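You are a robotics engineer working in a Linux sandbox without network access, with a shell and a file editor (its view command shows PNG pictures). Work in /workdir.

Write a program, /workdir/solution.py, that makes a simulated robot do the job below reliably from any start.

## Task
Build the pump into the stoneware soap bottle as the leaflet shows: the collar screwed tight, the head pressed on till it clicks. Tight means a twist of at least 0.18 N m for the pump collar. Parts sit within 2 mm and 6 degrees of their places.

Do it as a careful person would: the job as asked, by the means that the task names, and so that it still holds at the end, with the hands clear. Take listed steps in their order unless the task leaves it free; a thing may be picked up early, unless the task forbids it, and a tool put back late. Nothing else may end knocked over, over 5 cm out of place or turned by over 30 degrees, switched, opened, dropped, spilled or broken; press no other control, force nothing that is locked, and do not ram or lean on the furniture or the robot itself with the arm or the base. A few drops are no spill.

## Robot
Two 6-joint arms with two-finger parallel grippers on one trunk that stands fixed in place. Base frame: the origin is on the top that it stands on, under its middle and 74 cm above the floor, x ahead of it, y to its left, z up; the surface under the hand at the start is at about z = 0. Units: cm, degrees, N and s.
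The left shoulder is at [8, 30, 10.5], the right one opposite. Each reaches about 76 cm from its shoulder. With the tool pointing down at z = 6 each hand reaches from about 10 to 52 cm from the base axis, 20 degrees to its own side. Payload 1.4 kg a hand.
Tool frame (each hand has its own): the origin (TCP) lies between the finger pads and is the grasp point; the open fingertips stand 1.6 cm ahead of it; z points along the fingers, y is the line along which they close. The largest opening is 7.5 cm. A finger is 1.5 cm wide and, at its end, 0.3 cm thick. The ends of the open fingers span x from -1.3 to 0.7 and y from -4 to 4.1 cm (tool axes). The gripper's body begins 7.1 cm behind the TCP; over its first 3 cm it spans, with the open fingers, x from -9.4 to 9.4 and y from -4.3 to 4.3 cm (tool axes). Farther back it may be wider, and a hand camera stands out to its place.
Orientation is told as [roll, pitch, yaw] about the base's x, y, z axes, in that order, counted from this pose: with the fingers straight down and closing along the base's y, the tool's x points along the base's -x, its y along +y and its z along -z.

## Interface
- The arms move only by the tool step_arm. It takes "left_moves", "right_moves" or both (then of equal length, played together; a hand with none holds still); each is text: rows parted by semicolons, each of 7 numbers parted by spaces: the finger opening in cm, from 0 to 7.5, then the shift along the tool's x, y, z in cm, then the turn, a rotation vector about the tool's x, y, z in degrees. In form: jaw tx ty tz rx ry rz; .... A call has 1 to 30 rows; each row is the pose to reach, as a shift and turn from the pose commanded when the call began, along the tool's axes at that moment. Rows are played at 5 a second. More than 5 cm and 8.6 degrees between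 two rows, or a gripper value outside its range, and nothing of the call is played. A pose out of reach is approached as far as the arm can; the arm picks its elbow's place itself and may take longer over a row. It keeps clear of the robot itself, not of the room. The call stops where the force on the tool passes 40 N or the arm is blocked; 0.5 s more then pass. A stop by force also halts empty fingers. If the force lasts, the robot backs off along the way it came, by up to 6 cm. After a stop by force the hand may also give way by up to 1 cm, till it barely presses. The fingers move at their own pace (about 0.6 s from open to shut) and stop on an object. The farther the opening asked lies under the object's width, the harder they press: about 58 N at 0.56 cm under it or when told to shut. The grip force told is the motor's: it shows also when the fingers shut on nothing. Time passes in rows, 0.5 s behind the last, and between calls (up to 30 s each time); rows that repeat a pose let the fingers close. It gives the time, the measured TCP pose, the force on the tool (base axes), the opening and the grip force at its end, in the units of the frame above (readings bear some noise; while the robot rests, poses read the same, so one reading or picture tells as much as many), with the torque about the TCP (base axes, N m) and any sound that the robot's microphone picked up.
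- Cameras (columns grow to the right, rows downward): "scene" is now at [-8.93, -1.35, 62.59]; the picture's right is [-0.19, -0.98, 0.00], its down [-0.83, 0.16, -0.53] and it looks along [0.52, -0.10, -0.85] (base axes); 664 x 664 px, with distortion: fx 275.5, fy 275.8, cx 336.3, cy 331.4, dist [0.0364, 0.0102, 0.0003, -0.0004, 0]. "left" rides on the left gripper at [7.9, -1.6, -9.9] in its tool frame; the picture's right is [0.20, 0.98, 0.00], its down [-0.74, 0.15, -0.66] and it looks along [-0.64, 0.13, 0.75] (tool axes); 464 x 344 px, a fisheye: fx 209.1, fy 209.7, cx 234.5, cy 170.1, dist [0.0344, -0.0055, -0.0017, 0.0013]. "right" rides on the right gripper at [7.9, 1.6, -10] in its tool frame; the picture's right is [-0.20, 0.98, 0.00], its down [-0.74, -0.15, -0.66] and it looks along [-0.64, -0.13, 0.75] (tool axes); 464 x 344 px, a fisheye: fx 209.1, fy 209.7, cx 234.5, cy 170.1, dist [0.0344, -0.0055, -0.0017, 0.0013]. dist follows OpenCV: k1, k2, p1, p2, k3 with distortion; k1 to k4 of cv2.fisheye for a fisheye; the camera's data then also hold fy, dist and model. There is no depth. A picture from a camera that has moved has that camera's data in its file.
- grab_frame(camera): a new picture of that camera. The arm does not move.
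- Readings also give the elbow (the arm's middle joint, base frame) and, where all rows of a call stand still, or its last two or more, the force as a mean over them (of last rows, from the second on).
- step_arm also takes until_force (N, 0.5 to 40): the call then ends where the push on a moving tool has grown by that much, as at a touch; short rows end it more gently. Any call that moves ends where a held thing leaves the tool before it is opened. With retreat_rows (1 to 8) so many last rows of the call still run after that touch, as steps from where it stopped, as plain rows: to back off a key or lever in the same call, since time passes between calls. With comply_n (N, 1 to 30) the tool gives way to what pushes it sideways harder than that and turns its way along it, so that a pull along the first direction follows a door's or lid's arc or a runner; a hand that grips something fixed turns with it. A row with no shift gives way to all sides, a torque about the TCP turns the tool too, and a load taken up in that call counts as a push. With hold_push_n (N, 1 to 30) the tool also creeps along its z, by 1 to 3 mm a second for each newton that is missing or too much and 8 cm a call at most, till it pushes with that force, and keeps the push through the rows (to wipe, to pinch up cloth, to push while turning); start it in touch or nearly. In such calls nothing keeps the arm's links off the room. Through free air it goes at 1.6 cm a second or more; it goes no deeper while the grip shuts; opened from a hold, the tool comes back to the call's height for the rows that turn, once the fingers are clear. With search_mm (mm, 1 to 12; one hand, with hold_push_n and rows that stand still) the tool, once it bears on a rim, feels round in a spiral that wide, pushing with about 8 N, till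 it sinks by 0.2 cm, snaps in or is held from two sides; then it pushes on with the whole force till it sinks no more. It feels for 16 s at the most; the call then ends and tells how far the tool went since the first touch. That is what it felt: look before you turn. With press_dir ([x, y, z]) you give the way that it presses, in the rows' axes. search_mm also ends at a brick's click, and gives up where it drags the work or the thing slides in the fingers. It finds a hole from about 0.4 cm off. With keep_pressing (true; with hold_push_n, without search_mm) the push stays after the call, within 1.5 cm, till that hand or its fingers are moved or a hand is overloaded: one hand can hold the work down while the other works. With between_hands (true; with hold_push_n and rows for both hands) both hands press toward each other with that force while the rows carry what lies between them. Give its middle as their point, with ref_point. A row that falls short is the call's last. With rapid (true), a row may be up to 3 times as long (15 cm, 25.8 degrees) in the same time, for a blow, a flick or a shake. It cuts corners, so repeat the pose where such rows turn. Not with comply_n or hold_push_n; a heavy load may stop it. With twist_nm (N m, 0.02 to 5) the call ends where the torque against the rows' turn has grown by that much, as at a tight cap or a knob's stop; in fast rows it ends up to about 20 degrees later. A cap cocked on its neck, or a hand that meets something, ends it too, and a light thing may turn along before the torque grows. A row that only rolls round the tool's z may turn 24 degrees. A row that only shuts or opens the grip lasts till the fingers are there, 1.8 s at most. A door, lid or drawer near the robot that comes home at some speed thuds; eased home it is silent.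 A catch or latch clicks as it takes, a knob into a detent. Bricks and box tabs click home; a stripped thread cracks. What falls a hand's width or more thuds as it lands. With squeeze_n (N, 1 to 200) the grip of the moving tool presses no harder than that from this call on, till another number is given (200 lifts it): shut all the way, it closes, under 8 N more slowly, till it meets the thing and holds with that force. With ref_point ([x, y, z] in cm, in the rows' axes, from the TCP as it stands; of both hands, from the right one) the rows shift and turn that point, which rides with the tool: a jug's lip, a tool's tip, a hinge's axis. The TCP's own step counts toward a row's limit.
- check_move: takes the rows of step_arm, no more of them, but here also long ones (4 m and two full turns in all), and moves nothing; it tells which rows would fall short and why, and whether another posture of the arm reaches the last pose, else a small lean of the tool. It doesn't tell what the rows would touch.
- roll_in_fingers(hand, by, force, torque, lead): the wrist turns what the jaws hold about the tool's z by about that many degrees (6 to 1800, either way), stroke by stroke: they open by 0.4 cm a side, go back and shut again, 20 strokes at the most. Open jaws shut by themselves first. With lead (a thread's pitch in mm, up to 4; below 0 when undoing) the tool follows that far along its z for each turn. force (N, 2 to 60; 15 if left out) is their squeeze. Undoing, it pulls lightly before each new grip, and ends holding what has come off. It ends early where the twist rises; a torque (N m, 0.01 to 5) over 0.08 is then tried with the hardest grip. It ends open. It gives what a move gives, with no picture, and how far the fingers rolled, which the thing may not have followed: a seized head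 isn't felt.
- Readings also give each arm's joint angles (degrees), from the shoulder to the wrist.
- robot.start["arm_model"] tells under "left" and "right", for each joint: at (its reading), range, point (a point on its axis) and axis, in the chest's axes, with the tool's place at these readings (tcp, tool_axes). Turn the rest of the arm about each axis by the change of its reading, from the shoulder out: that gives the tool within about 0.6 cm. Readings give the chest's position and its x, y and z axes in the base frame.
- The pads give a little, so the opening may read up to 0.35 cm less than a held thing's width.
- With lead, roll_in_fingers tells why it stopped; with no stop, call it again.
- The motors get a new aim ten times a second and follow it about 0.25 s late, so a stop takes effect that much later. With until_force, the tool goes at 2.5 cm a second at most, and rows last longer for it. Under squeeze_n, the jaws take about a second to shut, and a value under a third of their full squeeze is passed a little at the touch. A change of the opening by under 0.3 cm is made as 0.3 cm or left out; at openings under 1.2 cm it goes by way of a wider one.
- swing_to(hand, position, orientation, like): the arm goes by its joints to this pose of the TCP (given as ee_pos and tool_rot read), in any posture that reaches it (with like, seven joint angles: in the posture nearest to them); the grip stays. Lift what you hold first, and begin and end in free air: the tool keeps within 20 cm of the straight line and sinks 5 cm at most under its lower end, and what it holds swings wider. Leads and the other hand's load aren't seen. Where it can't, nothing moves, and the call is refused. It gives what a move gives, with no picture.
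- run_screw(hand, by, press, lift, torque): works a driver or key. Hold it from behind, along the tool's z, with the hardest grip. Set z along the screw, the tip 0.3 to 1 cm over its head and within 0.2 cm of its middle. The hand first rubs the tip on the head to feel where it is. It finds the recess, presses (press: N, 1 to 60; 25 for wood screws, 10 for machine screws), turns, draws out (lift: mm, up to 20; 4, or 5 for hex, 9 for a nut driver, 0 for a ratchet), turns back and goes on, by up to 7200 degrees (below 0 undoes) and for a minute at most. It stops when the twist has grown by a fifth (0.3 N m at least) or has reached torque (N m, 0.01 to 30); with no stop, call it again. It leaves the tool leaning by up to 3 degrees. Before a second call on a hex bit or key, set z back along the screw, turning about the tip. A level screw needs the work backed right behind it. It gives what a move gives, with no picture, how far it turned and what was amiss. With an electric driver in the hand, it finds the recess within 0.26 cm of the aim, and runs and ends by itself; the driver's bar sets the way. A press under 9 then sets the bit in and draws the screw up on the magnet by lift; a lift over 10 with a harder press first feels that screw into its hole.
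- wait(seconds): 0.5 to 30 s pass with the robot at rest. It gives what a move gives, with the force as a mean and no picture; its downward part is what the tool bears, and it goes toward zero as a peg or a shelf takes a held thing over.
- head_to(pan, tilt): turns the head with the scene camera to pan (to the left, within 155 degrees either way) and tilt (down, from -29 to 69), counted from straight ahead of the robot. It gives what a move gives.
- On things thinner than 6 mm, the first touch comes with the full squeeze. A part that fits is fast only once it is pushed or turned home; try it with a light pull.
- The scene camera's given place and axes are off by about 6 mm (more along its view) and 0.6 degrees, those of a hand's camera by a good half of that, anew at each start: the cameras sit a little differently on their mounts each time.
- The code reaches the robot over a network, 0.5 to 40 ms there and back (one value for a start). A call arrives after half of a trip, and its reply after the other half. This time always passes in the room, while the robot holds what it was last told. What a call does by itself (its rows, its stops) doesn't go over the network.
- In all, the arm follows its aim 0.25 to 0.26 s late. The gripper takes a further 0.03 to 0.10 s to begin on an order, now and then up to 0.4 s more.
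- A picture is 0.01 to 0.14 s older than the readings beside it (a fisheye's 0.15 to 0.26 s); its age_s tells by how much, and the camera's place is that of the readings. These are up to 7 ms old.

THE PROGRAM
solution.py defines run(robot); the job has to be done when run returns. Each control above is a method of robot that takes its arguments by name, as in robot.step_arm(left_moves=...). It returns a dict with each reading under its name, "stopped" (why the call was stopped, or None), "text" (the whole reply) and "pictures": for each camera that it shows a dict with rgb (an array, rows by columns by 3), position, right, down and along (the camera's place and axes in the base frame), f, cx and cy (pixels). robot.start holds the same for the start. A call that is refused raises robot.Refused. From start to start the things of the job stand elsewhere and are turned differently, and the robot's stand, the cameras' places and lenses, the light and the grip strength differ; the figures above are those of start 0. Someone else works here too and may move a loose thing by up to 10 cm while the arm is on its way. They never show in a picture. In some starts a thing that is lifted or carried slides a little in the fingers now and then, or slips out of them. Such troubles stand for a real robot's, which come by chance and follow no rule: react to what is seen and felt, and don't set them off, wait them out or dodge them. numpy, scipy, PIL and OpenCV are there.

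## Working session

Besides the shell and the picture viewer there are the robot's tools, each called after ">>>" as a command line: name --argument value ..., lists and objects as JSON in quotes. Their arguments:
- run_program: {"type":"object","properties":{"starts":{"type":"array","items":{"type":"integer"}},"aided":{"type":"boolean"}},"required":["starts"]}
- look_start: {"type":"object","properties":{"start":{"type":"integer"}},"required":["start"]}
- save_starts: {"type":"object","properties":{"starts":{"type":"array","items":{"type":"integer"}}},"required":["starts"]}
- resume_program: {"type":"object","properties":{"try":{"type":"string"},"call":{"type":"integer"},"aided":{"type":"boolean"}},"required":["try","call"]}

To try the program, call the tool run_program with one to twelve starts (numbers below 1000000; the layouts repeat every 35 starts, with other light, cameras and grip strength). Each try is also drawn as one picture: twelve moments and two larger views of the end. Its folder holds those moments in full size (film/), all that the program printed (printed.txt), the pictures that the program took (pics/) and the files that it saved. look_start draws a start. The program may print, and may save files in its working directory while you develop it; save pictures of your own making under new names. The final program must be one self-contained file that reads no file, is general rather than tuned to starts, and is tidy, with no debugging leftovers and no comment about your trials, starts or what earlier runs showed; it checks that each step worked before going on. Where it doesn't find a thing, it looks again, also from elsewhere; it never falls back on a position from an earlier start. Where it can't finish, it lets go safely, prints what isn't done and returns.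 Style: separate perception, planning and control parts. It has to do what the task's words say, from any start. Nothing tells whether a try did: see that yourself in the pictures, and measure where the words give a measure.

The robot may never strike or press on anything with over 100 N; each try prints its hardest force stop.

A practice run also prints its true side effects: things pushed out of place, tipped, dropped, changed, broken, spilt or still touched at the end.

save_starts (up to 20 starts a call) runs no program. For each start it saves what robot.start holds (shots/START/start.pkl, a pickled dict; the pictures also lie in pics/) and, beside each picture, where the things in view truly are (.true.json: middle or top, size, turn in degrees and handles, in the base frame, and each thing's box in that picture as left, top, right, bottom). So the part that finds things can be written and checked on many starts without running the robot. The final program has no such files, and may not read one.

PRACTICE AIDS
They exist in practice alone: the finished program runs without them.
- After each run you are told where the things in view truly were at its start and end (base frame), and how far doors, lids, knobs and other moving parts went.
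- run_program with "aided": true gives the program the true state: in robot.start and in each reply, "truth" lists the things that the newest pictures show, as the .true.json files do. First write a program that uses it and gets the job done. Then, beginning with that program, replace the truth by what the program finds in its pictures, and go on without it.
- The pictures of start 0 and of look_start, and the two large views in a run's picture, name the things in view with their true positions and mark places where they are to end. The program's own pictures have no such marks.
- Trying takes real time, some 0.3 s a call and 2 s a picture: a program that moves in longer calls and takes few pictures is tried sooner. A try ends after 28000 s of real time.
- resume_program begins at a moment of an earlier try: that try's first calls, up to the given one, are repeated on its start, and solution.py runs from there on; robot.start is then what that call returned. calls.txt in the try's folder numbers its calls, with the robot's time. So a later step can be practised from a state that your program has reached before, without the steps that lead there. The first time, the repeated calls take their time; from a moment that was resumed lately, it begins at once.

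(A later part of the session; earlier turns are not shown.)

```bash
cd /workdir && cat src/30_vision.py src/31_kinds.py
```

```text
# ======================================================================================
# PERCEPTION 1: pictures, and fitting known shapes to their edges
# ======================================================================================


def spread(shift, turn):
    """Covariance of a pose with these deviations in cm and degrees."""
    return np.diag(np.r_[np.ones(3) * shift, np.ones(3) * turn] ** 2)


class Body:
    """Something with a pose. It may ride on a carrier: `seat` is then its pose on that, and
    `cov` says how well the seat is known."""

    carrier = None

    @property
    def pose(self):
        return self.seat if self.carrier is None else self.carrier.pose @ self.seat

    @pose.setter
    def pose(self, at):
        self.seat = at if self.carrier is None else inverse(self.carrier.pose) @ at

    @property
    def position(self):
        return self.pose[:3, 3]

    def ride(self, carrier):
        at, self.carrier = self.pose, carrier
        self.pose = at

    def carriers(self):
        return [self] if self.carrier is None else [self, *self.carrier.carriers()]


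class Picture(Body):
    """A picture with its lens and the camera's pose."""

    def __init__(self, data):
        self.rgb = np.ascontiguousarray(data["rgb"], np.float32)
        self.focal = np.array([data["f"], data["fy"]])
        self.centre = np.array([data["cx"], data["cy"]])
        self.dist = data["dist"]
        self.fisheye = data["model"] == "fisheye"
        u, _, vt = np.linalg.svd(np.column_stack([data["right"], data["down"], data["along"]]))
        self.pose = pose(data["position"], u @ vt)
        self.cov = spread(0.8, 0.8)
        self.screens = []

    @property
    def eye(self):
        return self.pose[:3, 3]

    def _lens(self, p):
        k = self.dist
        if self.fisheye:
            r = np.hypot(p[..., 0], p[..., 1]) + 1e-9
            t = np.arctan2(r, p[..., 2])
            return p[..., :2] * (t * np.polyval([k[3], k[2], k[1], k[0], 1], t * t) / r)[..., None]
        x, y = np.moveaxis(p[..., :2] / np.maximum(p[..., 2:], 1e-3), -1, 0)
        r2 = x * x + y * y
        gain = np.polyval([k[4], k[1], k[0], 1], r2)
        return np.stack([x * gain + 2 * k[2] * x * y + k[3] * (r2 + 2 * x * x),
                         y * gain + 2 * k[3] * x * y + k[2] * (r2 + 2 * y * y)], -1)

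    def project(self, points):
        return self._lens((points - self.eye) @ self.pose[:3, :3]) * self.focal + self.centre

    def covers(self, pixels, border=3):
        inside = ((pixels > border) & (pixels < np.array(self.rgb.shape[1::-1]) - 1 - border)).all(-1)
        if self.fisheye:
            inside &= np.linalg.norm(pixels - self.centre, axis=-1) < 231 - border
        return inside

    def sees(self, points, border=3):
        """Which points are in the picture and not behind the robot's hands."""
        seen = self.covers(self.project(points), border)
        for screen in self.screens:
            seen &= ~screen.hides(self.eye, points)
        return seen

    def sample(self, pixels, image=None):
        image = self.rgb if image is None else image
        flat = np.clip(pixels, -9, 9999).reshape(-1, 2).astype(np.float32)
        rows = np.resize(flat, (len(flat) // 1024 + 1, 1024, 2)) if len(flat) else np.zeros((1, 1, 2), np.float32)
        values = cv2.remap(image, rows, None, cv2.INTER_LINEAR, borderMode=cv2.BORDER_REPLICATE)
        return values.reshape(-1, *image.shape[2:])[:len(flat)].reshape(pixels.shape[:-1] + image.shape[2:])

    def across(self, points, normals, offsets):
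        """Colours along the normals of an outline, at these offsets in pixels: on three lines side by side."""
        start = self.project(points)
        size = np.linalg.norm(points - self.eye, axis=1, keepdims=True) / self.focal[0]
        out = self.project(points + normals * size) - start
        line = start[:, None] + offsets[:, None] * out[:, None]
        side = unit(out[:, None, ::-1] * [1, -1])
        return np.array([self.sample(line + k * side) for k in (-1, 0, 1)])


class Thing(Body):
    """Something of a known kind."""

    def __init__(self, kind, at, cov=None):
        self.kind, self.pose = kind, np.array(at, float)
        self.cov = spread(0.5, 10) if cov is None else cov

    @property
    def axis(self):
        return self.pose[:3, 2]

    def distance(self, points):
        local = apply(inverse(self.pose), points)
        return np.min([solid.distance(local) for solid in self.kind.solids], axis=0)

    def hides(self, eye, points, start=0.12):
        """Which points lie behind this thing as seen from eye."""
        rays = unit(eye - points)
        middle = apply(self.pose, self.kind.middle) - points
        ahead = (middle * rays).sum(-1)
        near = (np.linalg.norm(middle - ahead[..., None] * rays, axis=-1) < self.kind.radius) \
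            & (ahead > -self.kind.radius)
        points, rays = points[near], rays[near]
        way = np.maximum(ahead[near] - self.kind.radius, start)
        inside = np.zeros(len(way), bool)
        for _ in range(16):
            gap = self.distance(points + way[:, None] * rays)
            inside |= gap < -0.025
            way += np.maximum(gap, 0.1)
        near[near] = inside
        return near

    def outline(self, picture, others=(), spacing=2.0):
        """The visible points of the outline in a picture, and their normals."""
        step = spacing * np.linalg.norm(picture.eye - self.position) / picture.focal[0]
        eye = apply(inverse(self.pose), picture.eye)
        points, normals = map(np.vstack, zip(*[solid.outline(eye, step) for solid in self.kind.solids]))
        points, normals = apply(self.pose, points), normals @ self.pose[:3, :3].T
        probes = points + normals * 0.04
        seen = picture.sees(probes)
        for thing in (self, *others):
            seen[seen] = ~thing.hides(picture.eye, probes[seen])
        return points[seen], normals[seen]


class Edges:
    """The edges that a picture has near a thing's outline, and how clear they are (0 to 1).
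    `rates` tells by how many pixels each point of the outline moves out as the bodies move."""

    def __init__(self, thing, picture, reach, bodies=(), screens=()):
        self.thing, self.reach = thing, reach
        self.points, normals = thing.outline(picture, screens)
        offsets = np.arange(-reach - 2.5, reach + 2.6, 0.5)
        lines = picture.across(self.points, normals, offsets)
        self.colours, self.offsets = lines.mean(0), offsets[5:-5]
        tone = np.sqrt(self.colours + 10)
        slope = np.linalg.norm(tone[:, 2:] - tone[:, :-2], axis=2)
        peak = slope[:, 4:-4]
        self.clear = peak / (peak + thing.kind.contrast) * (peak >= np.maximum(slope[:, 3:-5], slope[:, 5:-3]))
        self.clear *= thing.kind.borders(self.colours[:, 1:-9], self.colours[:, 9:-1])
        slant = np.linalg.norm(np.sqrt(lines[2] + 10) - np.sqrt(lines[0] + 10), axis=2)[:, 5:-5] / 2
        self.clear /= 1 + (slant / (0.4 * peak + 0.08)) ** 4
        scale = picture.focal[0] / np.linalg.norm(self.points - picture.eye, axis=1, keepdims=True)
        moving = thing.carriers()
        self.rates = np.hstack([np.zeros((len(scale), 0))] + [
            np.hstack([normals, np.cross(self.points - body.position, normals) * RAD]) * scale
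            * ((body in moving) - (body is picture)) for body in bodies])

    def nearest(self, guess, width):
        """For each point, how far out the best edge near the guess lies, and how clear it is."""
        best = (self.clear * np.exp(-0.4 * ((self.offsets - np.c_[guess]) / width) ** 2)).argmax(1)
        rows = np.arange(len(best))
        change = np.diff(self.colours[rows[:, None], best[:, None] + np.arange(2, 9)], axis=1)
        weight = np.maximum((change * unit(change[:, 2] + change[:, 3])[:, None]).sum(2), 0) ** 2 + 1e-9
        return self.offsets[best] + weight @ np.arange(-1.25, 1.3, 0.5) / weight.sum(1), self.clear[rows, best]

    def likeliest(self, step, cov):
        """The shift of the whole outline, of those that cov allows round step, that meets most edges."""
        modes, sizes, _ = np.linalg.svd(self.rates @ np.linalg.cholesky(cov), full_matrices=False)
        pixels = np.minimum(sizes / np.sqrt(len(modes)), self.reach / 2)
        modes, pixels = (modes * np.sqrt(len(modes)) * pixels)[:, pixels > 0.2], pixels[pixels > 0.2]
        best, start = np.zeros((1, len(pixels))), self.rates @ step
        random, widest = np.random.default_rng(0), int(np.clip(150 * np.prod(1 + pixels), 200, 8000))
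        for count, scatter, blur, keep in ((widest, 1.3, 1.4, 40), (60, 1.2, 1.0, 12), (60, 0.5, 0.8, 4), (60, 0.2, 0.7, 1)):
            scatter = scatter if count == widest else np.minimum(scatter / pixels, 0.5)
            tried = np.vstack([best, *(best + scatter * random.normal(size=(count, *best.shape)))])
            table = np.pad(self.clear, ((0, 0), (6, 6)))
            table = np.max([np.roll(table, k, 1) * np.exp(-(k / blur) ** 2 / 8) for k in range(-5, 6)], axis=0)
            stride = 1 + len(modes) // (120 if count == widest else 300)
            rows = np.arange(0, len(modes), stride)
            cells = ((start[rows] + tried @ modes[rows].T + self.reach) * 2 + 6.5).astype(int)
            score = table[rows, np.clip(cells, 0, table.shape[1] - 1)].sum(1) * stride
            best = tried[np.argsort((tried ** 2).sum(1) - score)[:keep]]
        return start + modes @ best[0]


def weigh(clear, misses, width):
    return 1.5 * clear ** 2 / (1 + (misses / width) ** 2) ** 1.5


def search(outlines, information):
    """Matches outlines as wholes, one after the other, so that each narrows the search for the next."""
    pull, matches = np.zeros(len(information)), []
    for edges in outlines:
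        cov = np.linalg.inv(information)
        guess = edges.likeliest(cov @ pull, cov)
        offsets, clear = edges.nearest(guess, 1.2)
        weighted = edges.rates.T * weigh(clear, offsets - guess, 1.0) / 4
        information, pull = information + weighted @ edges.rates, pull + weighted @ offsets
        matches.append((offsets, clear))
    return matches, np.linalg.solve(information, pull)


def fit(things, pictures, reaches=(6, 3, 2, 2), others=()):
    """Moves things and cameras, each within its covariance, till outlines lie on edges.
    Each thing is told its `support`: the share of its outline that was found."""
    bodies = sorted([*things, *pictures], key=lambda body: len(body.carriers()))
    seats = [body.seat for body in bodies]
    prior = block_diag(*[np.linalg.inv(body.cov + 1e-10 * np.eye(6)) for body in bodies])
    for thing in things:
        thing.points = thing.support = 0
    for reach in reaches:
        outlines = [Edges(thing, picture, reach, bodies,
                          [other for other in (*things, *others) if other is not thing and other.kind.opaque])
                    for thing in things for picture in pictures]
        outlines = [edges for edges in outlines if len(edges.points)]
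        if not outlines:
            return
        if reach > 3:
            (matches, step), widths = search(outlines, prior), [1.5, 1.2, 1.0, 1.0]
        else:
            matches, step = [edges.nearest(0, reach) for edges in outlines], np.zeros(len(prior))
            widths = np.array([1.0, 0.6, 0.4, 0.3, 0.3]) * reach
        offsets, clear = np.hstack(matches)
        rates = np.vstack([edges.rates for edges in outlines])
        away = np.concatenate([difference(body.pose, body.pose @ inverse(body.seat) @ seat)
                               for body, seat in zip(bodies, seats)])
        for width in widths:
            weighted = rates.T * weigh(clear, offsets - rates @ step, width)
            information = weighted @ rates + prior
            step = np.linalg.solve(information, weighted @ offsets - prior @ away)
        for body, twist in zip(bodies, step.reshape(-1, 6)):
            body.pose = moved(body.pose, twist)
    cov = np.linalg.inv(information)
    for i, body in enumerate(bodies):
        body.cov = cov[6 * i:6 * i + 6, 6 * i:6 * i + 6]
    found = (np.abs(offsets - rates @ step) < 0.9) & (clear > 0.3)
    for thing in things:
        own = np.concatenate([np.full(len(edges.points), edges.thing is thing) for edges in outlines])
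        thing.points, thing.support = own.sum(), found[own].sum() / (own.sum() + 3)


def soft(value, width):
    """0 well below zero, 1 well above it."""
    return 0.5 + 0.5 * np.tanh(value / width)


def blueness(rgb):
    return np.log((rgb[..., 2] + 8) / (rgb[..., 0] + 8))


def any_borders(inner, outer):
    return 1.0


def board_borders(inner, outer):
    return (soft(blueness(inner) + 0.03, 0.06) * soft(-0.08 - blueness(outer), 0.06)
            * soft(blueness(inner) - blueness(outer) - 0.25, 0.08)
            * soft(np.minimum(inner.max(-1), outer.max(-1)) - 50, 10))


def black_borders(inner, outer):
    return soft(outer.max(-1) / (inner.max(-1) + 10) - 1.35, 0.15) * soft(120 - inner.max(-1), 15)


def white_borders(inner, outer):
    return soft(0.3 - np.abs(blueness(inner) + 0.05), 0.05) * soft(inner.max(-1) - 30, 12)


def blue_borders(inner, outer):
    return soft(blueness(inner) - 0.45, 0.1) * soft(blueness(inner) - blueness(outer) - 0.15, 0.08)


def brass_borders(inner, outer):
    return soft(-0.1 - blueness(inner), 0.1) * soft(blueness(outer) - blueness(inner), 0.15)


def wood_borders(inner, outer):
    return soft(-0.25 - blueness(inner), 0.08) * soft(blueness(outer) - blueness(inner) - 0.2, 0.1)


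class Kind:
    """What is known of a thing: its solids, and how its edges look."""

    def __init__(self, name, solids, borders, contrast=0.5, opaque=True):
        self.name, self.solids, self.borders, self.contrast, self.opaque = name, solids, borders, contrast, opaque
        self.shell = np.vstack([solid.shell() for solid in solids])
        self.middle = (self.shell.min(0) + self.shell.max(0)) / 2
        self.radius = np.linalg.norm(self.shell - self.middle, axis=1).max() + 0.1


def tube(start, end, radius):
    """A closed cylinder between two points."""
    start, end = np.array(start, float), np.array(end, float)
    length = np.linalg.norm(end - start)
    return Lathe([(0, 0), (radius, 0), (radius, length), (0, length)], pose(start, rot_between(UP, end - start)))


BOARD = Kind("board", [Slab()], board_borders, 0.2)
BOTTLE = Kind("bottle", [Lathe([(0, 0), (2.75, 0), (2.9, 0.15), (2.9, 8.0), (2.77, 8.45), (2.3, 8.76), (1.47, 8.82),
                                (1.47, 10.35), (1.42, 10.4), (1.14, 10.4), (1.14, 6), (0, 6)], creases=[9])],
              white_borders)
GASKET = Kind("gasket", [Lathe([(1.1, 0), (1.41, 0), (1.46, 0.05), (1.46, 0.22), (1.41, 0.27), (1.1, 0.27)])],
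              black_borders)
BARREL = Kind("barrel", [Lathe([(0, 0), (0.3, 0), (0.3, 5.12), (1.07, 5.81), (1.07, 9.7), (1.455, 9.7), (1.455, 10),
                                (1.065, 10), (1.065, 10.79), (0.82, 10.79), (0.82, 7.1), (0, 7.1)], creases=[9])],
              white_borders, 0.3)
BALL = Kind("ball", [Lathe([(0.6 * np.sin(a), -0.6 * np.cos(a)) for a in np.linspace(0, np.pi, 13)])], any_borders)
SPRING = Kind("spring", [tube([0, 0, 0], [0, 0, 2.2], 0.72)], any_borders, opaque=False)
PISTON = Kind("piston", [Lathe([(0, 0), (0.7, 0), (0.745, 0.05), (0.745, 0.9), (0.7, 0.96), (0.49, 0.96), (0.49, 3.54),
                                (0.45, 3.58), (0, 3.58)])], blue_borders)
COLLAR = Kind("collar", [Lathe([(1.57, 0), (1.88, 0), (1.88, 2.56), (1.83, 2.61), (1.27, 2.61), (1.27, 2.93),
                                (0.56, 2.93), (0.56, 2.3), (1.57, 2.3)], creases=[6])], brass_borders)
HEAD = Kind("head", [Lathe([(0.52, 0), (0.85, 0), (0.85, 0.96), (1.16, 0.96), (1.28, 1.08), (1.28, 2.02), (1.1, 2.2),
                            (0, 2.2), (0, 0.95), (0.52, 0.95)]),
                     tube([1.1, 0, 1.63], [3.75, 0, 1.63], 0.32), tube([3.65, 0, 1.66], [4.2, 0, 1.25], 0.32)],
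            brass_borders)


def finger_pair(gap):
    return Kind("fingers", [loft(*[(z, x0, x1, side * (y0 + gap / 2), side * (y1 + gap / 2))
                                   for z, x0, x1, y0, y1 in sections])
                            for side in (1, -1) for sections in (FINGER_TIP, FINGER_ROOT)], black_borders, 0.3)


def peg(radius, height):
    return Kind("peg", [tube([0, 0, 0], [0, 0, height], radius)], wood_borders)


BLOCK = Kind("block", [loft((0, -2, 2, -2, 2), (3.6, -2, 2, -2, 2))], wood_borders)
GASKET_SEAT, BALL_SEAT = np.array([-5.5, 7.5, 2.12]), np.array([-6.0, -8.0, 2.95])
FIXTURES = [(BLOCK, (6, 13)), (peg(1.12, 0.9), GASKET_SEAT[:2]), (peg(0.6, 1.15), BALL_SEAT[:2]),
            (peg(0.42, 0.82), (-4.5, 14)), (peg(0.42, 0.6), (5.5, -14))]
```

```bash
cd /workdir && cat src/32_calibration.py src/34_eyes.py src/40_planning.py src/42_survey.py
```

```text
# ======================================================================================
# PERCEPTION 2: where the hands and their cameras truly are
# ======================================================================================

CAMERA_MOUNT = {"left": pose([7.91, -1.64, -10.0], rot([-34.36, -27.96, 74.69])),
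                "right": pose([7.88, 1.63, -9.92], rot([-29.50, -36.24, 96.81]))}
STIFFNESS = np.array([1.4, 1.4, 1.4, 0.17, 0.17, 0.17])  # N m a degree
PLAY_TORQUE = np.array([0.3, 0.3, 0.3, 0.1, 0.1, 0.1])  # N m that take up a joint's play


def weight_torques(hand, q):
    points, axes, tool = chain(hand, q)
    middles = np.vstack([points[0], (points[1:4] + points[2:5]) / 2, points[4], apply(tool, [-3.5, 0, -9])])
    masses = np.triu(np.tile([0, 1.47, 0.98, 0.47, 0.4, 0.7], (6, 1)))
    levers = masses @ middles - masses.sum(1, keepdims=True) * points
    return (np.cross(levers, -0.0981 * UP) * axes).sum(1)


class Calibration:
    """Learns from pictures of the board how an arm differs from its readings: the seat of its
    base and of its camera, and each joint's offset, sag and play. `lag` is command less reading."""

    MEAN = np.r_[0, 0, -0.2, 0, -0.8, np.zeros(8), 0.4, -0.4, 0, 0, 0,
                 0, 0.02, 0.02, 0.3, 0.24, 0.2, 0.15, 0.15, 0.1, 0.15, 0.2, 0.27]
    DEVIATION = np.r_[3, 2, 1.5, 0.4, 0.5, 0.7, 0.45, 0.35, 0.5, [0.3] * 3, 0.5, 0.8, 0.7, 3.5, 2.0, 3.0,
                      0.01, 0.05, 0.08, 0.18, 0.15, 0.1, 0.06, 0.1, 0.08, 0.07, 0.07, 0.1]
    START_DOUBT = np.array([0.9, 0.6, 0.2])  # how far the TCP may be from its first reading

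    def __init__(self, hand, start):
        self.hand, self.start = hand, start
        self.values = self.MEAN.copy()
        self.sightings, self.finger_sightings = [], []
        self._solve()

    @property
    def base(self):
        return pose(shoulder(self.hand) + self.values[:3], rot(self.values[3:6])) @ pose(-shoulder(self.hand))

    @property
    def mount(self):
        return moved(CAMERA_MOUNT[self.hand], self.values[6:12])

    def _terms(self, q, lag):
        weight = weight_torques(self.hand, q)
        return np.hstack([np.eye(6), np.diag(weight), np.diag(np.tanh((weight - STIFFNESS * lag) / PLAY_TORQUE))])

    def errors(self, q, lag):
        """True joint angles less their readings."""
        return self._terms(q, lag) @ self.values[12:]

    def tool(self, q, lag):
        return self.base @ forward(self.hand, q + self.errors(q, lag))

    def _riding(self, q, terms, seat):
        """The pose of something seated on the tool, its rates by the values, and its scatter."""
        points, axes, tool = chain(self.hand, q + terms @ self.values[12:])
        base = self.base
        points, axes, tool = apply(base, points), axes @ base[:3, :3].T, base @ tool
        place = tool @ seat
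        by_joint = twists_about(axes, points, place[:3, 3])
        rates = np.hstack([np.eye(6, 3), twists_about(np.eye(3), points[:1], place[:3, 3]),
                           np.kron(np.eye(2), tool[:3, :3]), by_joint @ terms])
        return place, rates, by_joint @ by_joint.T * 0.07 ** 2 + spread(0.015, 0.03)

    def camera(self, q, lag):
        """The camera's pose and its covariance."""
        camera, rates, scatter = self._riding(q, self._terms(q, lag), self.mount)
        return camera, rates @ self.cov @ rates.T + scatter

    @staticmethod
    def _evidence(picture, expected, cov):
        """What a fit has added to a camera's expected pose: a matrix and a vector of information."""
        before = np.linalg.inv(cov)
        return picture.pose, np.linalg.inv(picture.cov) - before, before @ difference(picture.pose, expected)

    def learn_board(self, q, lag, picture, expected, cov):
        self.sightings.append((q, self._terms(q, lag), *self._evidence(picture, expected, cov)))
        self._solve()

    def learn_fingers(self, picture, expected, cov):
        self.finger_sightings.append(self._evidence(picture, expected, cov))
        self._solve()

    def _solve(self):
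        for _ in range(3 if len(self.sightings) < 8 else 1):
            information = np.diag(self.DEVIATION ** -2.0)
            pull = information @ (self.MEAN - self.values)
            tool, rates, _ = self._riding(self.start, self._terms(self.start, 0), np.eye(4))
            rates[:, 6:12] = 0
            weighted = rates[:3].T / self.START_DOUBT ** 2
            information += weighted @ rates[:3]
            pull += weighted @ (forward(self.hand, self.start) - tool)[:3, 3]
            for seen, matrix, vector in self.finger_sightings:
                share = 1 / len(self.finger_sightings)
                information[6:12, 6:12] += share * matrix
                pull[6:12] += share * (vector - matrix @ difference(self.mount, seen))
            for q, terms, seen, matrix, vector in self.sightings:
                camera, rates, scatter = self._riding(q, terms, self.mount)
                soften = np.linalg.inv(np.eye(6) + matrix @ scatter)
                force = soften @ (vector - matrix @ difference(camera, seen))
                trust = 1 if len(self.sightings) < 8 else 1 / (1 + force @ scatter @ force / 15)
                information += trust * rates.T @ soften @ matrix @ rates
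                pull += trust * rates.T @ force
            self.cov = np.linalg.inv(information)
            self.values = self.values + self.cov @ pull


class Eyes:
    """Takes pictures and pins each of them to the board, whose place defines the world."""

    def __init__(self, link):
        self.link, self.arms = link, link.arms
        self.room = None
        self.scene = None

    def find_board(self, picture):
        """The largest blue patch on the table, as a board with its long side facing the robot."""
        x, y = np.meshgrid(np.arange(5, 65, 0.25), np.arange(-45, 45, 0.25), indexing="ij")
        colours = picture.sample(picture.project(np.stack([x, y, np.full_like(x, BOARD_TOP)], -1)))
        blue = (blueness(colours) > 0.04) & (colours.max(-1) > 50)
        blue = cv2.morphologyEx(blue.astype(np.uint8), cv2.MORPH_OPEN, np.ones((9, 9)))
        count, labels, stats, _ = cv2.connectedComponentsWithStats(blue)
        if count < 2:
            return None
        patch = labels == 1 + stats[1:, cv2.CC_STAT_AREA].argmax()
        middle, size, turn = cv2.minAreaRect(np.column_stack([x[patch], y[patch]]).astype(np.float32))
        turn = wrap(2 * (turn + 90 * (size[0] > size[1]))) / 2
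        board = Thing(BOARD, pose([*middle, 0], rot_z(turn)), spread([2, 2, 0], [0, 0, 5]))
        fit([board], [picture], (10, 6, 4, 2, 2))
        board.cov = spread(0, 0)
        return board if board.support > 0.3 else None

    def look(self, camera):
        return self.develop(camera, self.link.call("grab_frame", camera=camera)["pictures"][camera])

    def develop(self, camera, data):
        picture = Picture(data)
        picture.camera = camera
        arm = self.arms.get(camera)
        if arm:
            arm.reading = backward(camera, picture.pose @ inverse(CAMERA_MOUNT[camera]))
            arm.true_to(None)
            picture.pose, picture.cov = arm.calibration.camera(arm.reading, arm.lag)
        elif self.scene is not None and np.allclose(self.scene[0], picture.pose, atol=0.05):
            picture.pose, picture.cov = self.scene[1], self.scene[2] + spread(0.02, 0.02)
        given, cov = picture.pose, picture.cov
        picture.screens = [each.standing for each in self.arms.values()]
        doubt = 3.6 * np.sqrt(4 * np.trace(cov[:3, :3]) + np.trace(cov[3:, 3:]))
        reaches = (30, 20, 10, 5, 3, 2) if doubt > 2.5 and arm else (10, 5, 3, 2) if doubt > 1.2 else (5, 2)
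        board = self.room.board
        fit([board], [picture], reaches, self.room.obstacles())
        if board.support * board.points < 20:
            picture.pose, picture.cov = given, cov
        elif arm:
            arm.calibration.learn_board(arm.reading, arm.lag, picture, given, cov)
            arm.update()
        else:
            self.scene = Picture(data).pose, picture.pose, picture.cov
        if arm:
            arm.true_to(picture.pose @ inverse(arm.calibration.mount))
        picture.screens = [each.standing for each in self.arms.values()]
        return picture

    def learn_fingers(self, picture):
        """Corrects the camera's seat on the hand by where the empty fingers show."""
        arm = self.arms[picture.camera]
        fingers = Thing(finger_pair(arm.gap), np.eye(4), spread(0.02, 0.2))
        view = copy.copy(picture)
        expected, cov = arm.calibration.mount, spread(0.25, 0.25)
        view.pose, view.cov, view.screens = expected, cov, []
        fit([fingers], [view], (8, 5, 3, 2))
        if fingers.support > 0.4:
            arm.calibration.learn_fingers(view, expected, cov)
            arm.update()

    def measure(self, thing, pictures, doubt, reaches=(6, 3, 2, 2)):
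        thing.cov = doubt
        self._fit([thing], pictures, reaches)

    def _fit(self, things, pictures, reaches):
        fit(things, pictures, reaches, self.room.obstacles(things))
        for picture in pictures:
            if picture.camera in self.arms:
                arm = self.arms[picture.camera]
                arm.true_to(picture.pose @ inverse(arm.calibration.mount))
        note("measured", things, pictures)

    def assembly(self, doubt=0.12):
        """The bottle and the built parts that show, set up for a fit."""
        things, built = self.room.things, self.room.built
        bottle = things["bottle"]
        if not self.room.steadied:
            bottle.pose = pose([*bottle.position[:2], self.room.floor(bottle.position)])
        bottle.cov = spread([doubt, doubt, 0.01], np.array([0.1, 0.1, 0]) * (5 if self.room.steadied else 1))
        shown = [bottle]
        for name in built[1:]:
            part = things[name]
            if part.kind not in (BALL, SPRING) and (part.kind not in (GASKET, BARREL) or "collar" not in built):
                part.seat, part.cov = part.home, part.play
                shown.append(part)
        return shown

    def sight(self, arm, pictures, grip, unsure=False):
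        """Measures a held part, gripped at this point of it, against the fingers and the bottle.
        A part that has slid in the fingers is found by a second, wider fit."""
        held, own = arm.held, next(picture for picture in pictures if picture.camera == arm.hand)
        for picture in pictures:
            picture.screens = [self.arms[OTHER[arm.hand]].standing]
        bodies = [*pictures, *[self.room.things[name] for name in self.room.built], held]
        before = [(body.seat, body.cov) for body in bodies]
        fingers = Thing(finger_pair(arm.gap), arm.tool)
        fingers.ride(own)
        mount, best = fingers.seat, None
        for shift, turn, reaches in (([0.25, 0.03, 0.25], [1.5, 5, 1], (20, 5, 2, 2)),
                                     ([0.04, 0.03, 0.04], [0.7, 1, 0.5], (10, 3, 2, 2)))[::1 if unsure else -1]:
            for body, (seat, cov) in zip(bodies, before):
                body.seat, body.cov = seat, cov
            fingers.seat, fingers.cov = mount, spread(0.03, 0.1)
            held.carrier, held.seat = fingers, shifted(held.seat, [0, -apply(held.seat, grip)[1], 0])
            lever = np.hstack([np.eye(6, 3), twists_about(np.eye(3), apply(held.pose, [grip]), held.position)])
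            lever = lever @ np.kron(np.eye(2), fingers.pose[:3, :3])
            held.cov = lever @ spread(shift, turn) @ lever.T
            things = [*self.assembly(), fingers] + [held] * (held.kind is not BALL)
            fit(things, sorted(pictures, key=lambda picture: picture is own), reaches, self.room.obstacles(things))
            support = things[-1].support
            if best is None or support > best[0] + 0.08:
                best = support, fingers.pose, [(body.seat, body.cov) for body in bodies], things[0].support
            if support > 0.6:
                break
        for body, (seat, cov) in zip(bodies, best[2]):
            body.seat, body.cov = seat, cov
        held.carrier, held.support, things[0].support = arm, best[0], best[3]
        arm.true_to(best[1])
        note("measured", [thing for thing in things if thing is not fingers], pictures)


# ======================================================================================
# PLANNING 1: what is in the way, routes round it, and places to look from
# ======================================================================================


class Room:
    """All that is known to stand on the table."""

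    FLOOR_ALLOWANCE = 0.3  # the fingers may come this much nearer to what things rest on

    def __init__(self, board):
        self.board = board
        self.fixtures = [Thing(kind, board.pose @ pose([*at, BOARD_TOP]), spread(0, 0)) for kind, at in FIXTURES]
        self.things = {}
        self.built, self.steadied = ["bottle"], False
        self.leaflet = board.pose @ pose([17.5, 0, 0], rot_y(20))

    def obstacles(self, skip=()):
        return [thing for thing in (*self.fixtures, *self.things.values()) if thing not in skip]

    def floor(self, points):
        """Height of the board or the table under these points."""
        return BOARD_TOP * (np.abs(apply(inverse(self.board.pose), points)[..., :2]) < BOARD_HALF).all(-1)

    def clearance(self, spheres, skip=()):
        centres, radii = spheres[:, :3], spheres[:, 3]
        gaps = np.minimum(centres[:, 2], self.board.distance(centres)) + self.FLOOR_ALLOWANCE
        gaps = np.minimum(gaps, -apply(inverse(self.leaflet), centres)[:, 0])
        gaps = np.minimum(gaps, np.hypot(centres[:, 0], centres[:, 1]) - 5.5)
        gaps = np.minimum(gaps, np.maximum(47 - np.abs(centres[:, 1]), centres[:, 2] - 28))
        foot = np.hypot(centres[:, 0] - 6, np.abs(centres[:, 1]) - 30)
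        gaps = np.minimum(gaps, np.maximum(foot - 7.5, centres[:, 2] - 15))
        least = (gaps - radii).min()
        for thing in self.obstacles(skip):
            middle = apply(thing.pose, thing.kind.middle)
            near = np.linalg.norm(centres - middle, axis=1) - radii - thing.kind.radius < min(least, 4)
            if near.any():
                least = min(least, (thing.distance(centres[near]) - radii[near]).min())
        return min(least, 4)


def spheres_apart(a, b):
    return (cdist(a[:, :3], b[:, :3]) - a[:, 3:] - b[:, 3]).min()


class Planner:
    """Finds postures and routes. Joint angles here are true ones, not readings."""

    def __init__(self, room, arms):
        self.room, self.arms = room, arms
        self.random = np.random.default_rng(0)

    def margin(self, hand, q):
        """Degrees to the nearest end of a joint's range."""
        return -99.0 if q is None else joint_margin(q - self.arms[hand].calibration.values[12:18])

    def joints(self, hand, tool, margin=2.0):
        q = backward(hand, inverse(self.arms[hand].base) @ tool)
        return q if self.margin(hand, q) >= margin else None

    def clearance(self, hand, q, gap=None, skip=(), others=None, loaded=True):
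        """The least distance of an arm from anything; others are figures in place of the other arm."""
        arm = self.arms[hand]
        figure = arm.figure(q, gap, loaded)
        least = min(self.room.clearance(figure.spheres, (arm.held, *skip)),
                    spheres_apart(figure.spheres[:-len(figure.links)], figure.upper_arm[:-1]))
        for other in [self.arms[OTHER[hand]].standing] if others is None else others:
            if least > 0:
                least = min(least, spheres_apart(figure.spheres, np.vstack([other.spheres, other.upper_arm])) - 0.8)
        return least

    def crowding(self, hand, q):
        """A cost for coming near anything with more than the fingertips."""
        arm = self.arms[hand]
        spheres = Figure(hand, arm.base, q, 3).spheres
        return max(0, 1.8 - self.room.clearance(spheres[spheres[:, 3] > 0.7], [arm.held]))

    def route(self, hand, goal, need=2.0):
        """Joint angles to pass on the way to goal, or None. Near its ends a route may be as tight as they are."""
        start = self.arms[hand].angles

        def lowest(q):
            spheres = self.arms[hand].figure(q).spheres
            return (spheres[:, 2] - spheres[:, 3]).min()

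        ends = np.array([start, goal])
        tight = np.array([min(self.clearance(hand, end), need) - 0.25 for end in ends])
        low = np.array([lowest(end) - 0.5 for end in ends])

        def roomy(q):
            away = sweep(q - ends)
            return (lowest(q) >= min(3.2 * need, *(low + 0.12 * away))
                    and self.clearance(hand, q) >= min(need, *(tight + 0.06 * away)))

        def open_way(a, b):
            shares = np.linspace(0, 1, int(sweep(b - a) / 2.0) + 3)[1:-1]
            return all(roomy(a + share * (b - a)) for share in self.random.permutation(shares))

        if open_way(start, goal):
            return [goal]
        trees = [[start]], [[goal]]
        for attempt in range(400):
            share = np.clip(self.random.uniform(-0.3, 1.3), 0, 1)
            scatter = self.random.uniform(0.2, 1) * min(28, 7 + attempt / 5)
            via = start + (goal - start) * share + scatter * (self.random.normal(size=6) - [0, 0.8, 0.8, 0, 0, 0])
            if self.margin(hand, via) < 3 or not roomy(via):
                continue
            ways = []
            for tree in trees:
                near = [tree[0], *sorted(tree[1:], key=lambda way: np.abs(way[-1] - via).sum())[:2]]
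                way = next((way + [via] for way in near if open_way(way[-1], via)), None)
                if way:
                    tree.append(way)
                    ways.append(way)
            if len(ways) == 2:
                return ways[0][1:] + ways[1][-2::-1]
        return None

    def _posture_looking(self, hand, eye, target):
        """A random posture with the camera at eye and the target in the free part of its picture."""
        mount = self.arms[hand].calibration.mount
        ray = mount[:3, :3] @ rot_y(self.random.uniform(-28, 28)) @ rot_x(self.random.uniform(8, 28)) @ UP
        sight = unit(target - eye)
        turn = rot(sight * self.random.uniform(-180, 180)) @ rot_between(ray, sight)
        return self.joints(hand, pose(eye - turn @ mount[:3, 3], turn), 4)

    def lookouts(self, hand, target, distances, elevations, need=1.5, count=25, tries=1500, avoid=None):
        """Up to count postures, each with its camera's place, that look at a target. They keep
        clear of the other arm: as it stands, or else in all the figures given."""
        found = []
        for _ in range(tries):
            way = rot_z(self.random.uniform(-180, 180)) @ rot_y(-self.random.uniform(*elevations))
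            eye = target + way[:, 0] * self.random.uniform(*distances)
            q = self._posture_looking(hand, eye, target)
            if q is not None and q[2] > -48 and self.clearance(hand, q, others=avoid) >= need:
                found.append((q, eye))
                if len(found) == count:
                    break
        return found

    def view(self, hand, q, points, screens=()):
        """Which points the camera of a hand in this posture would show."""
        figure = self.arms[hand].figure(q)
        camera = figure.tool @ self.arms[hand].calibration.mount
        rays = unit(apply(inverse(camera), points))
        seen = (np.abs(rays[:, 1]) < 0.66) & (rays[:, 2] > 0.55)
        for screen in (figure, *screens):
            seen &= ~screen.hides(camera[:3, 3], points)
        return seen

    def post(self, hand, mouth, tall, figures):
        """A posture from which a hand watches, from the side, how the other one (in these figures)
        brings a part that tall to the mouth; or None."""
        worker = self.arms[OTHER[hand]]
        ring = mouth + np.array([rot_z(turn)[:, 0] * 0.9 + UP * z for turn in range(0, 360, 45)
                                 for z in (-0.5, 0, 0.6, 0.6 * tall)])
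        own = unit(((figures[-1].tool @ worker.calibration.mount)[:3, 3] - mouth) * [1, 1, 0])

        def worth(spot):
            q, eye = spot
            sight = unit(eye - mouth)
            return ((0.2 + abs(np.cross(own, sight)[2])) * (1 - sight[2] ** 2) / max(11, np.linalg.norm(eye - mouth))
                    * self.view(hand, q, ring, figures[-1:]).mean() ** 3 / (1 + sweep(q - self.arms[hand].angles) / 400))

        spots = self.lookouts(hand, mouth + UP * tall / 4, (9 + tall / 2, 15 + tall / 2), (10, 45), 2.2, 30, 2500, figures)
        spots += self.lookouts(hand, mouth + UP * tall / 4, (15, 26), (10, 60), 2.2, 31 - len(spots), 1500, figures)
        return max(spots, key=worth)[0] if spots else None

    def rest(self, hand):
        return self.joints(hand, pose([27, 31 * SIDE[hand], 19], tool_axes(-12 * SIDE[hand], 22)), -10)


def survey_postures(planner, hand, count):
    """Postures from which a hand's camera shows its side of the table from several directions."""
    room, arm = planner.room, planner.arms[hand]
    grid = np.stack(np.meshgrid(np.arange(-22, 18, 3.0), SIDE[hand] * np.arange(-8, 29, 3.0), [1.5]), -1)
    spots = apply(room.board.pose, grid.reshape(-1, 3))
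    options = []
    for _ in range(10):
        for spot in planner.random.permutation(spots)[:14]:
            for q, eye in planner.lookouts(hand, spot, (19, 28), (45, 85), need=3.5, count=1, tries=25):
                figure = arm.figure(q, 1.0)
                if figure.tool[2, 3] < 9:
                    continue
                rays = (spots - eye) @ (figure.tool @ arm.calibration.mount)[:3, :3]
                seen = (np.abs(unit(rays)[:, 1]) < 0.66) & (unit(rays)[:, 2] > 0.55) & ~figure.hides(eye, spots)
                for thing in room.obstacles():
                    seen &= ~thing.hides(eye, spots + UP)
                options.append((q, seen * np.minimum(1, (eye[2] * 24 / (rays ** 2).sum(1))), unit(eye - spots)))
        if len(options) > 70:
            break
    chosen, covered = [], np.zeros(len(spots))

    def gain(option):
        novelty = np.min([np.ones(len(spots))] + [np.maximum(np.linalg.norm(option[2] - old[2], axis=1) / 0.5,
                                                             old[1] == 0) for old in chosen], axis=0)
        return option[1] * novelty

    while options and len(chosen) < count:
        best = options.pop(int(np.argmax([gain(option) @ np.exp(-covered) for option in options])))
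        covered += gain(best)
        chosen.append(best)
    order = [arm.angles]
    while chosen:
        order.append(chosen.pop(int(np.argmin([np.abs(option[0] - order[-1]).max() for option in chosen])))[0])
    return order[1:]
```

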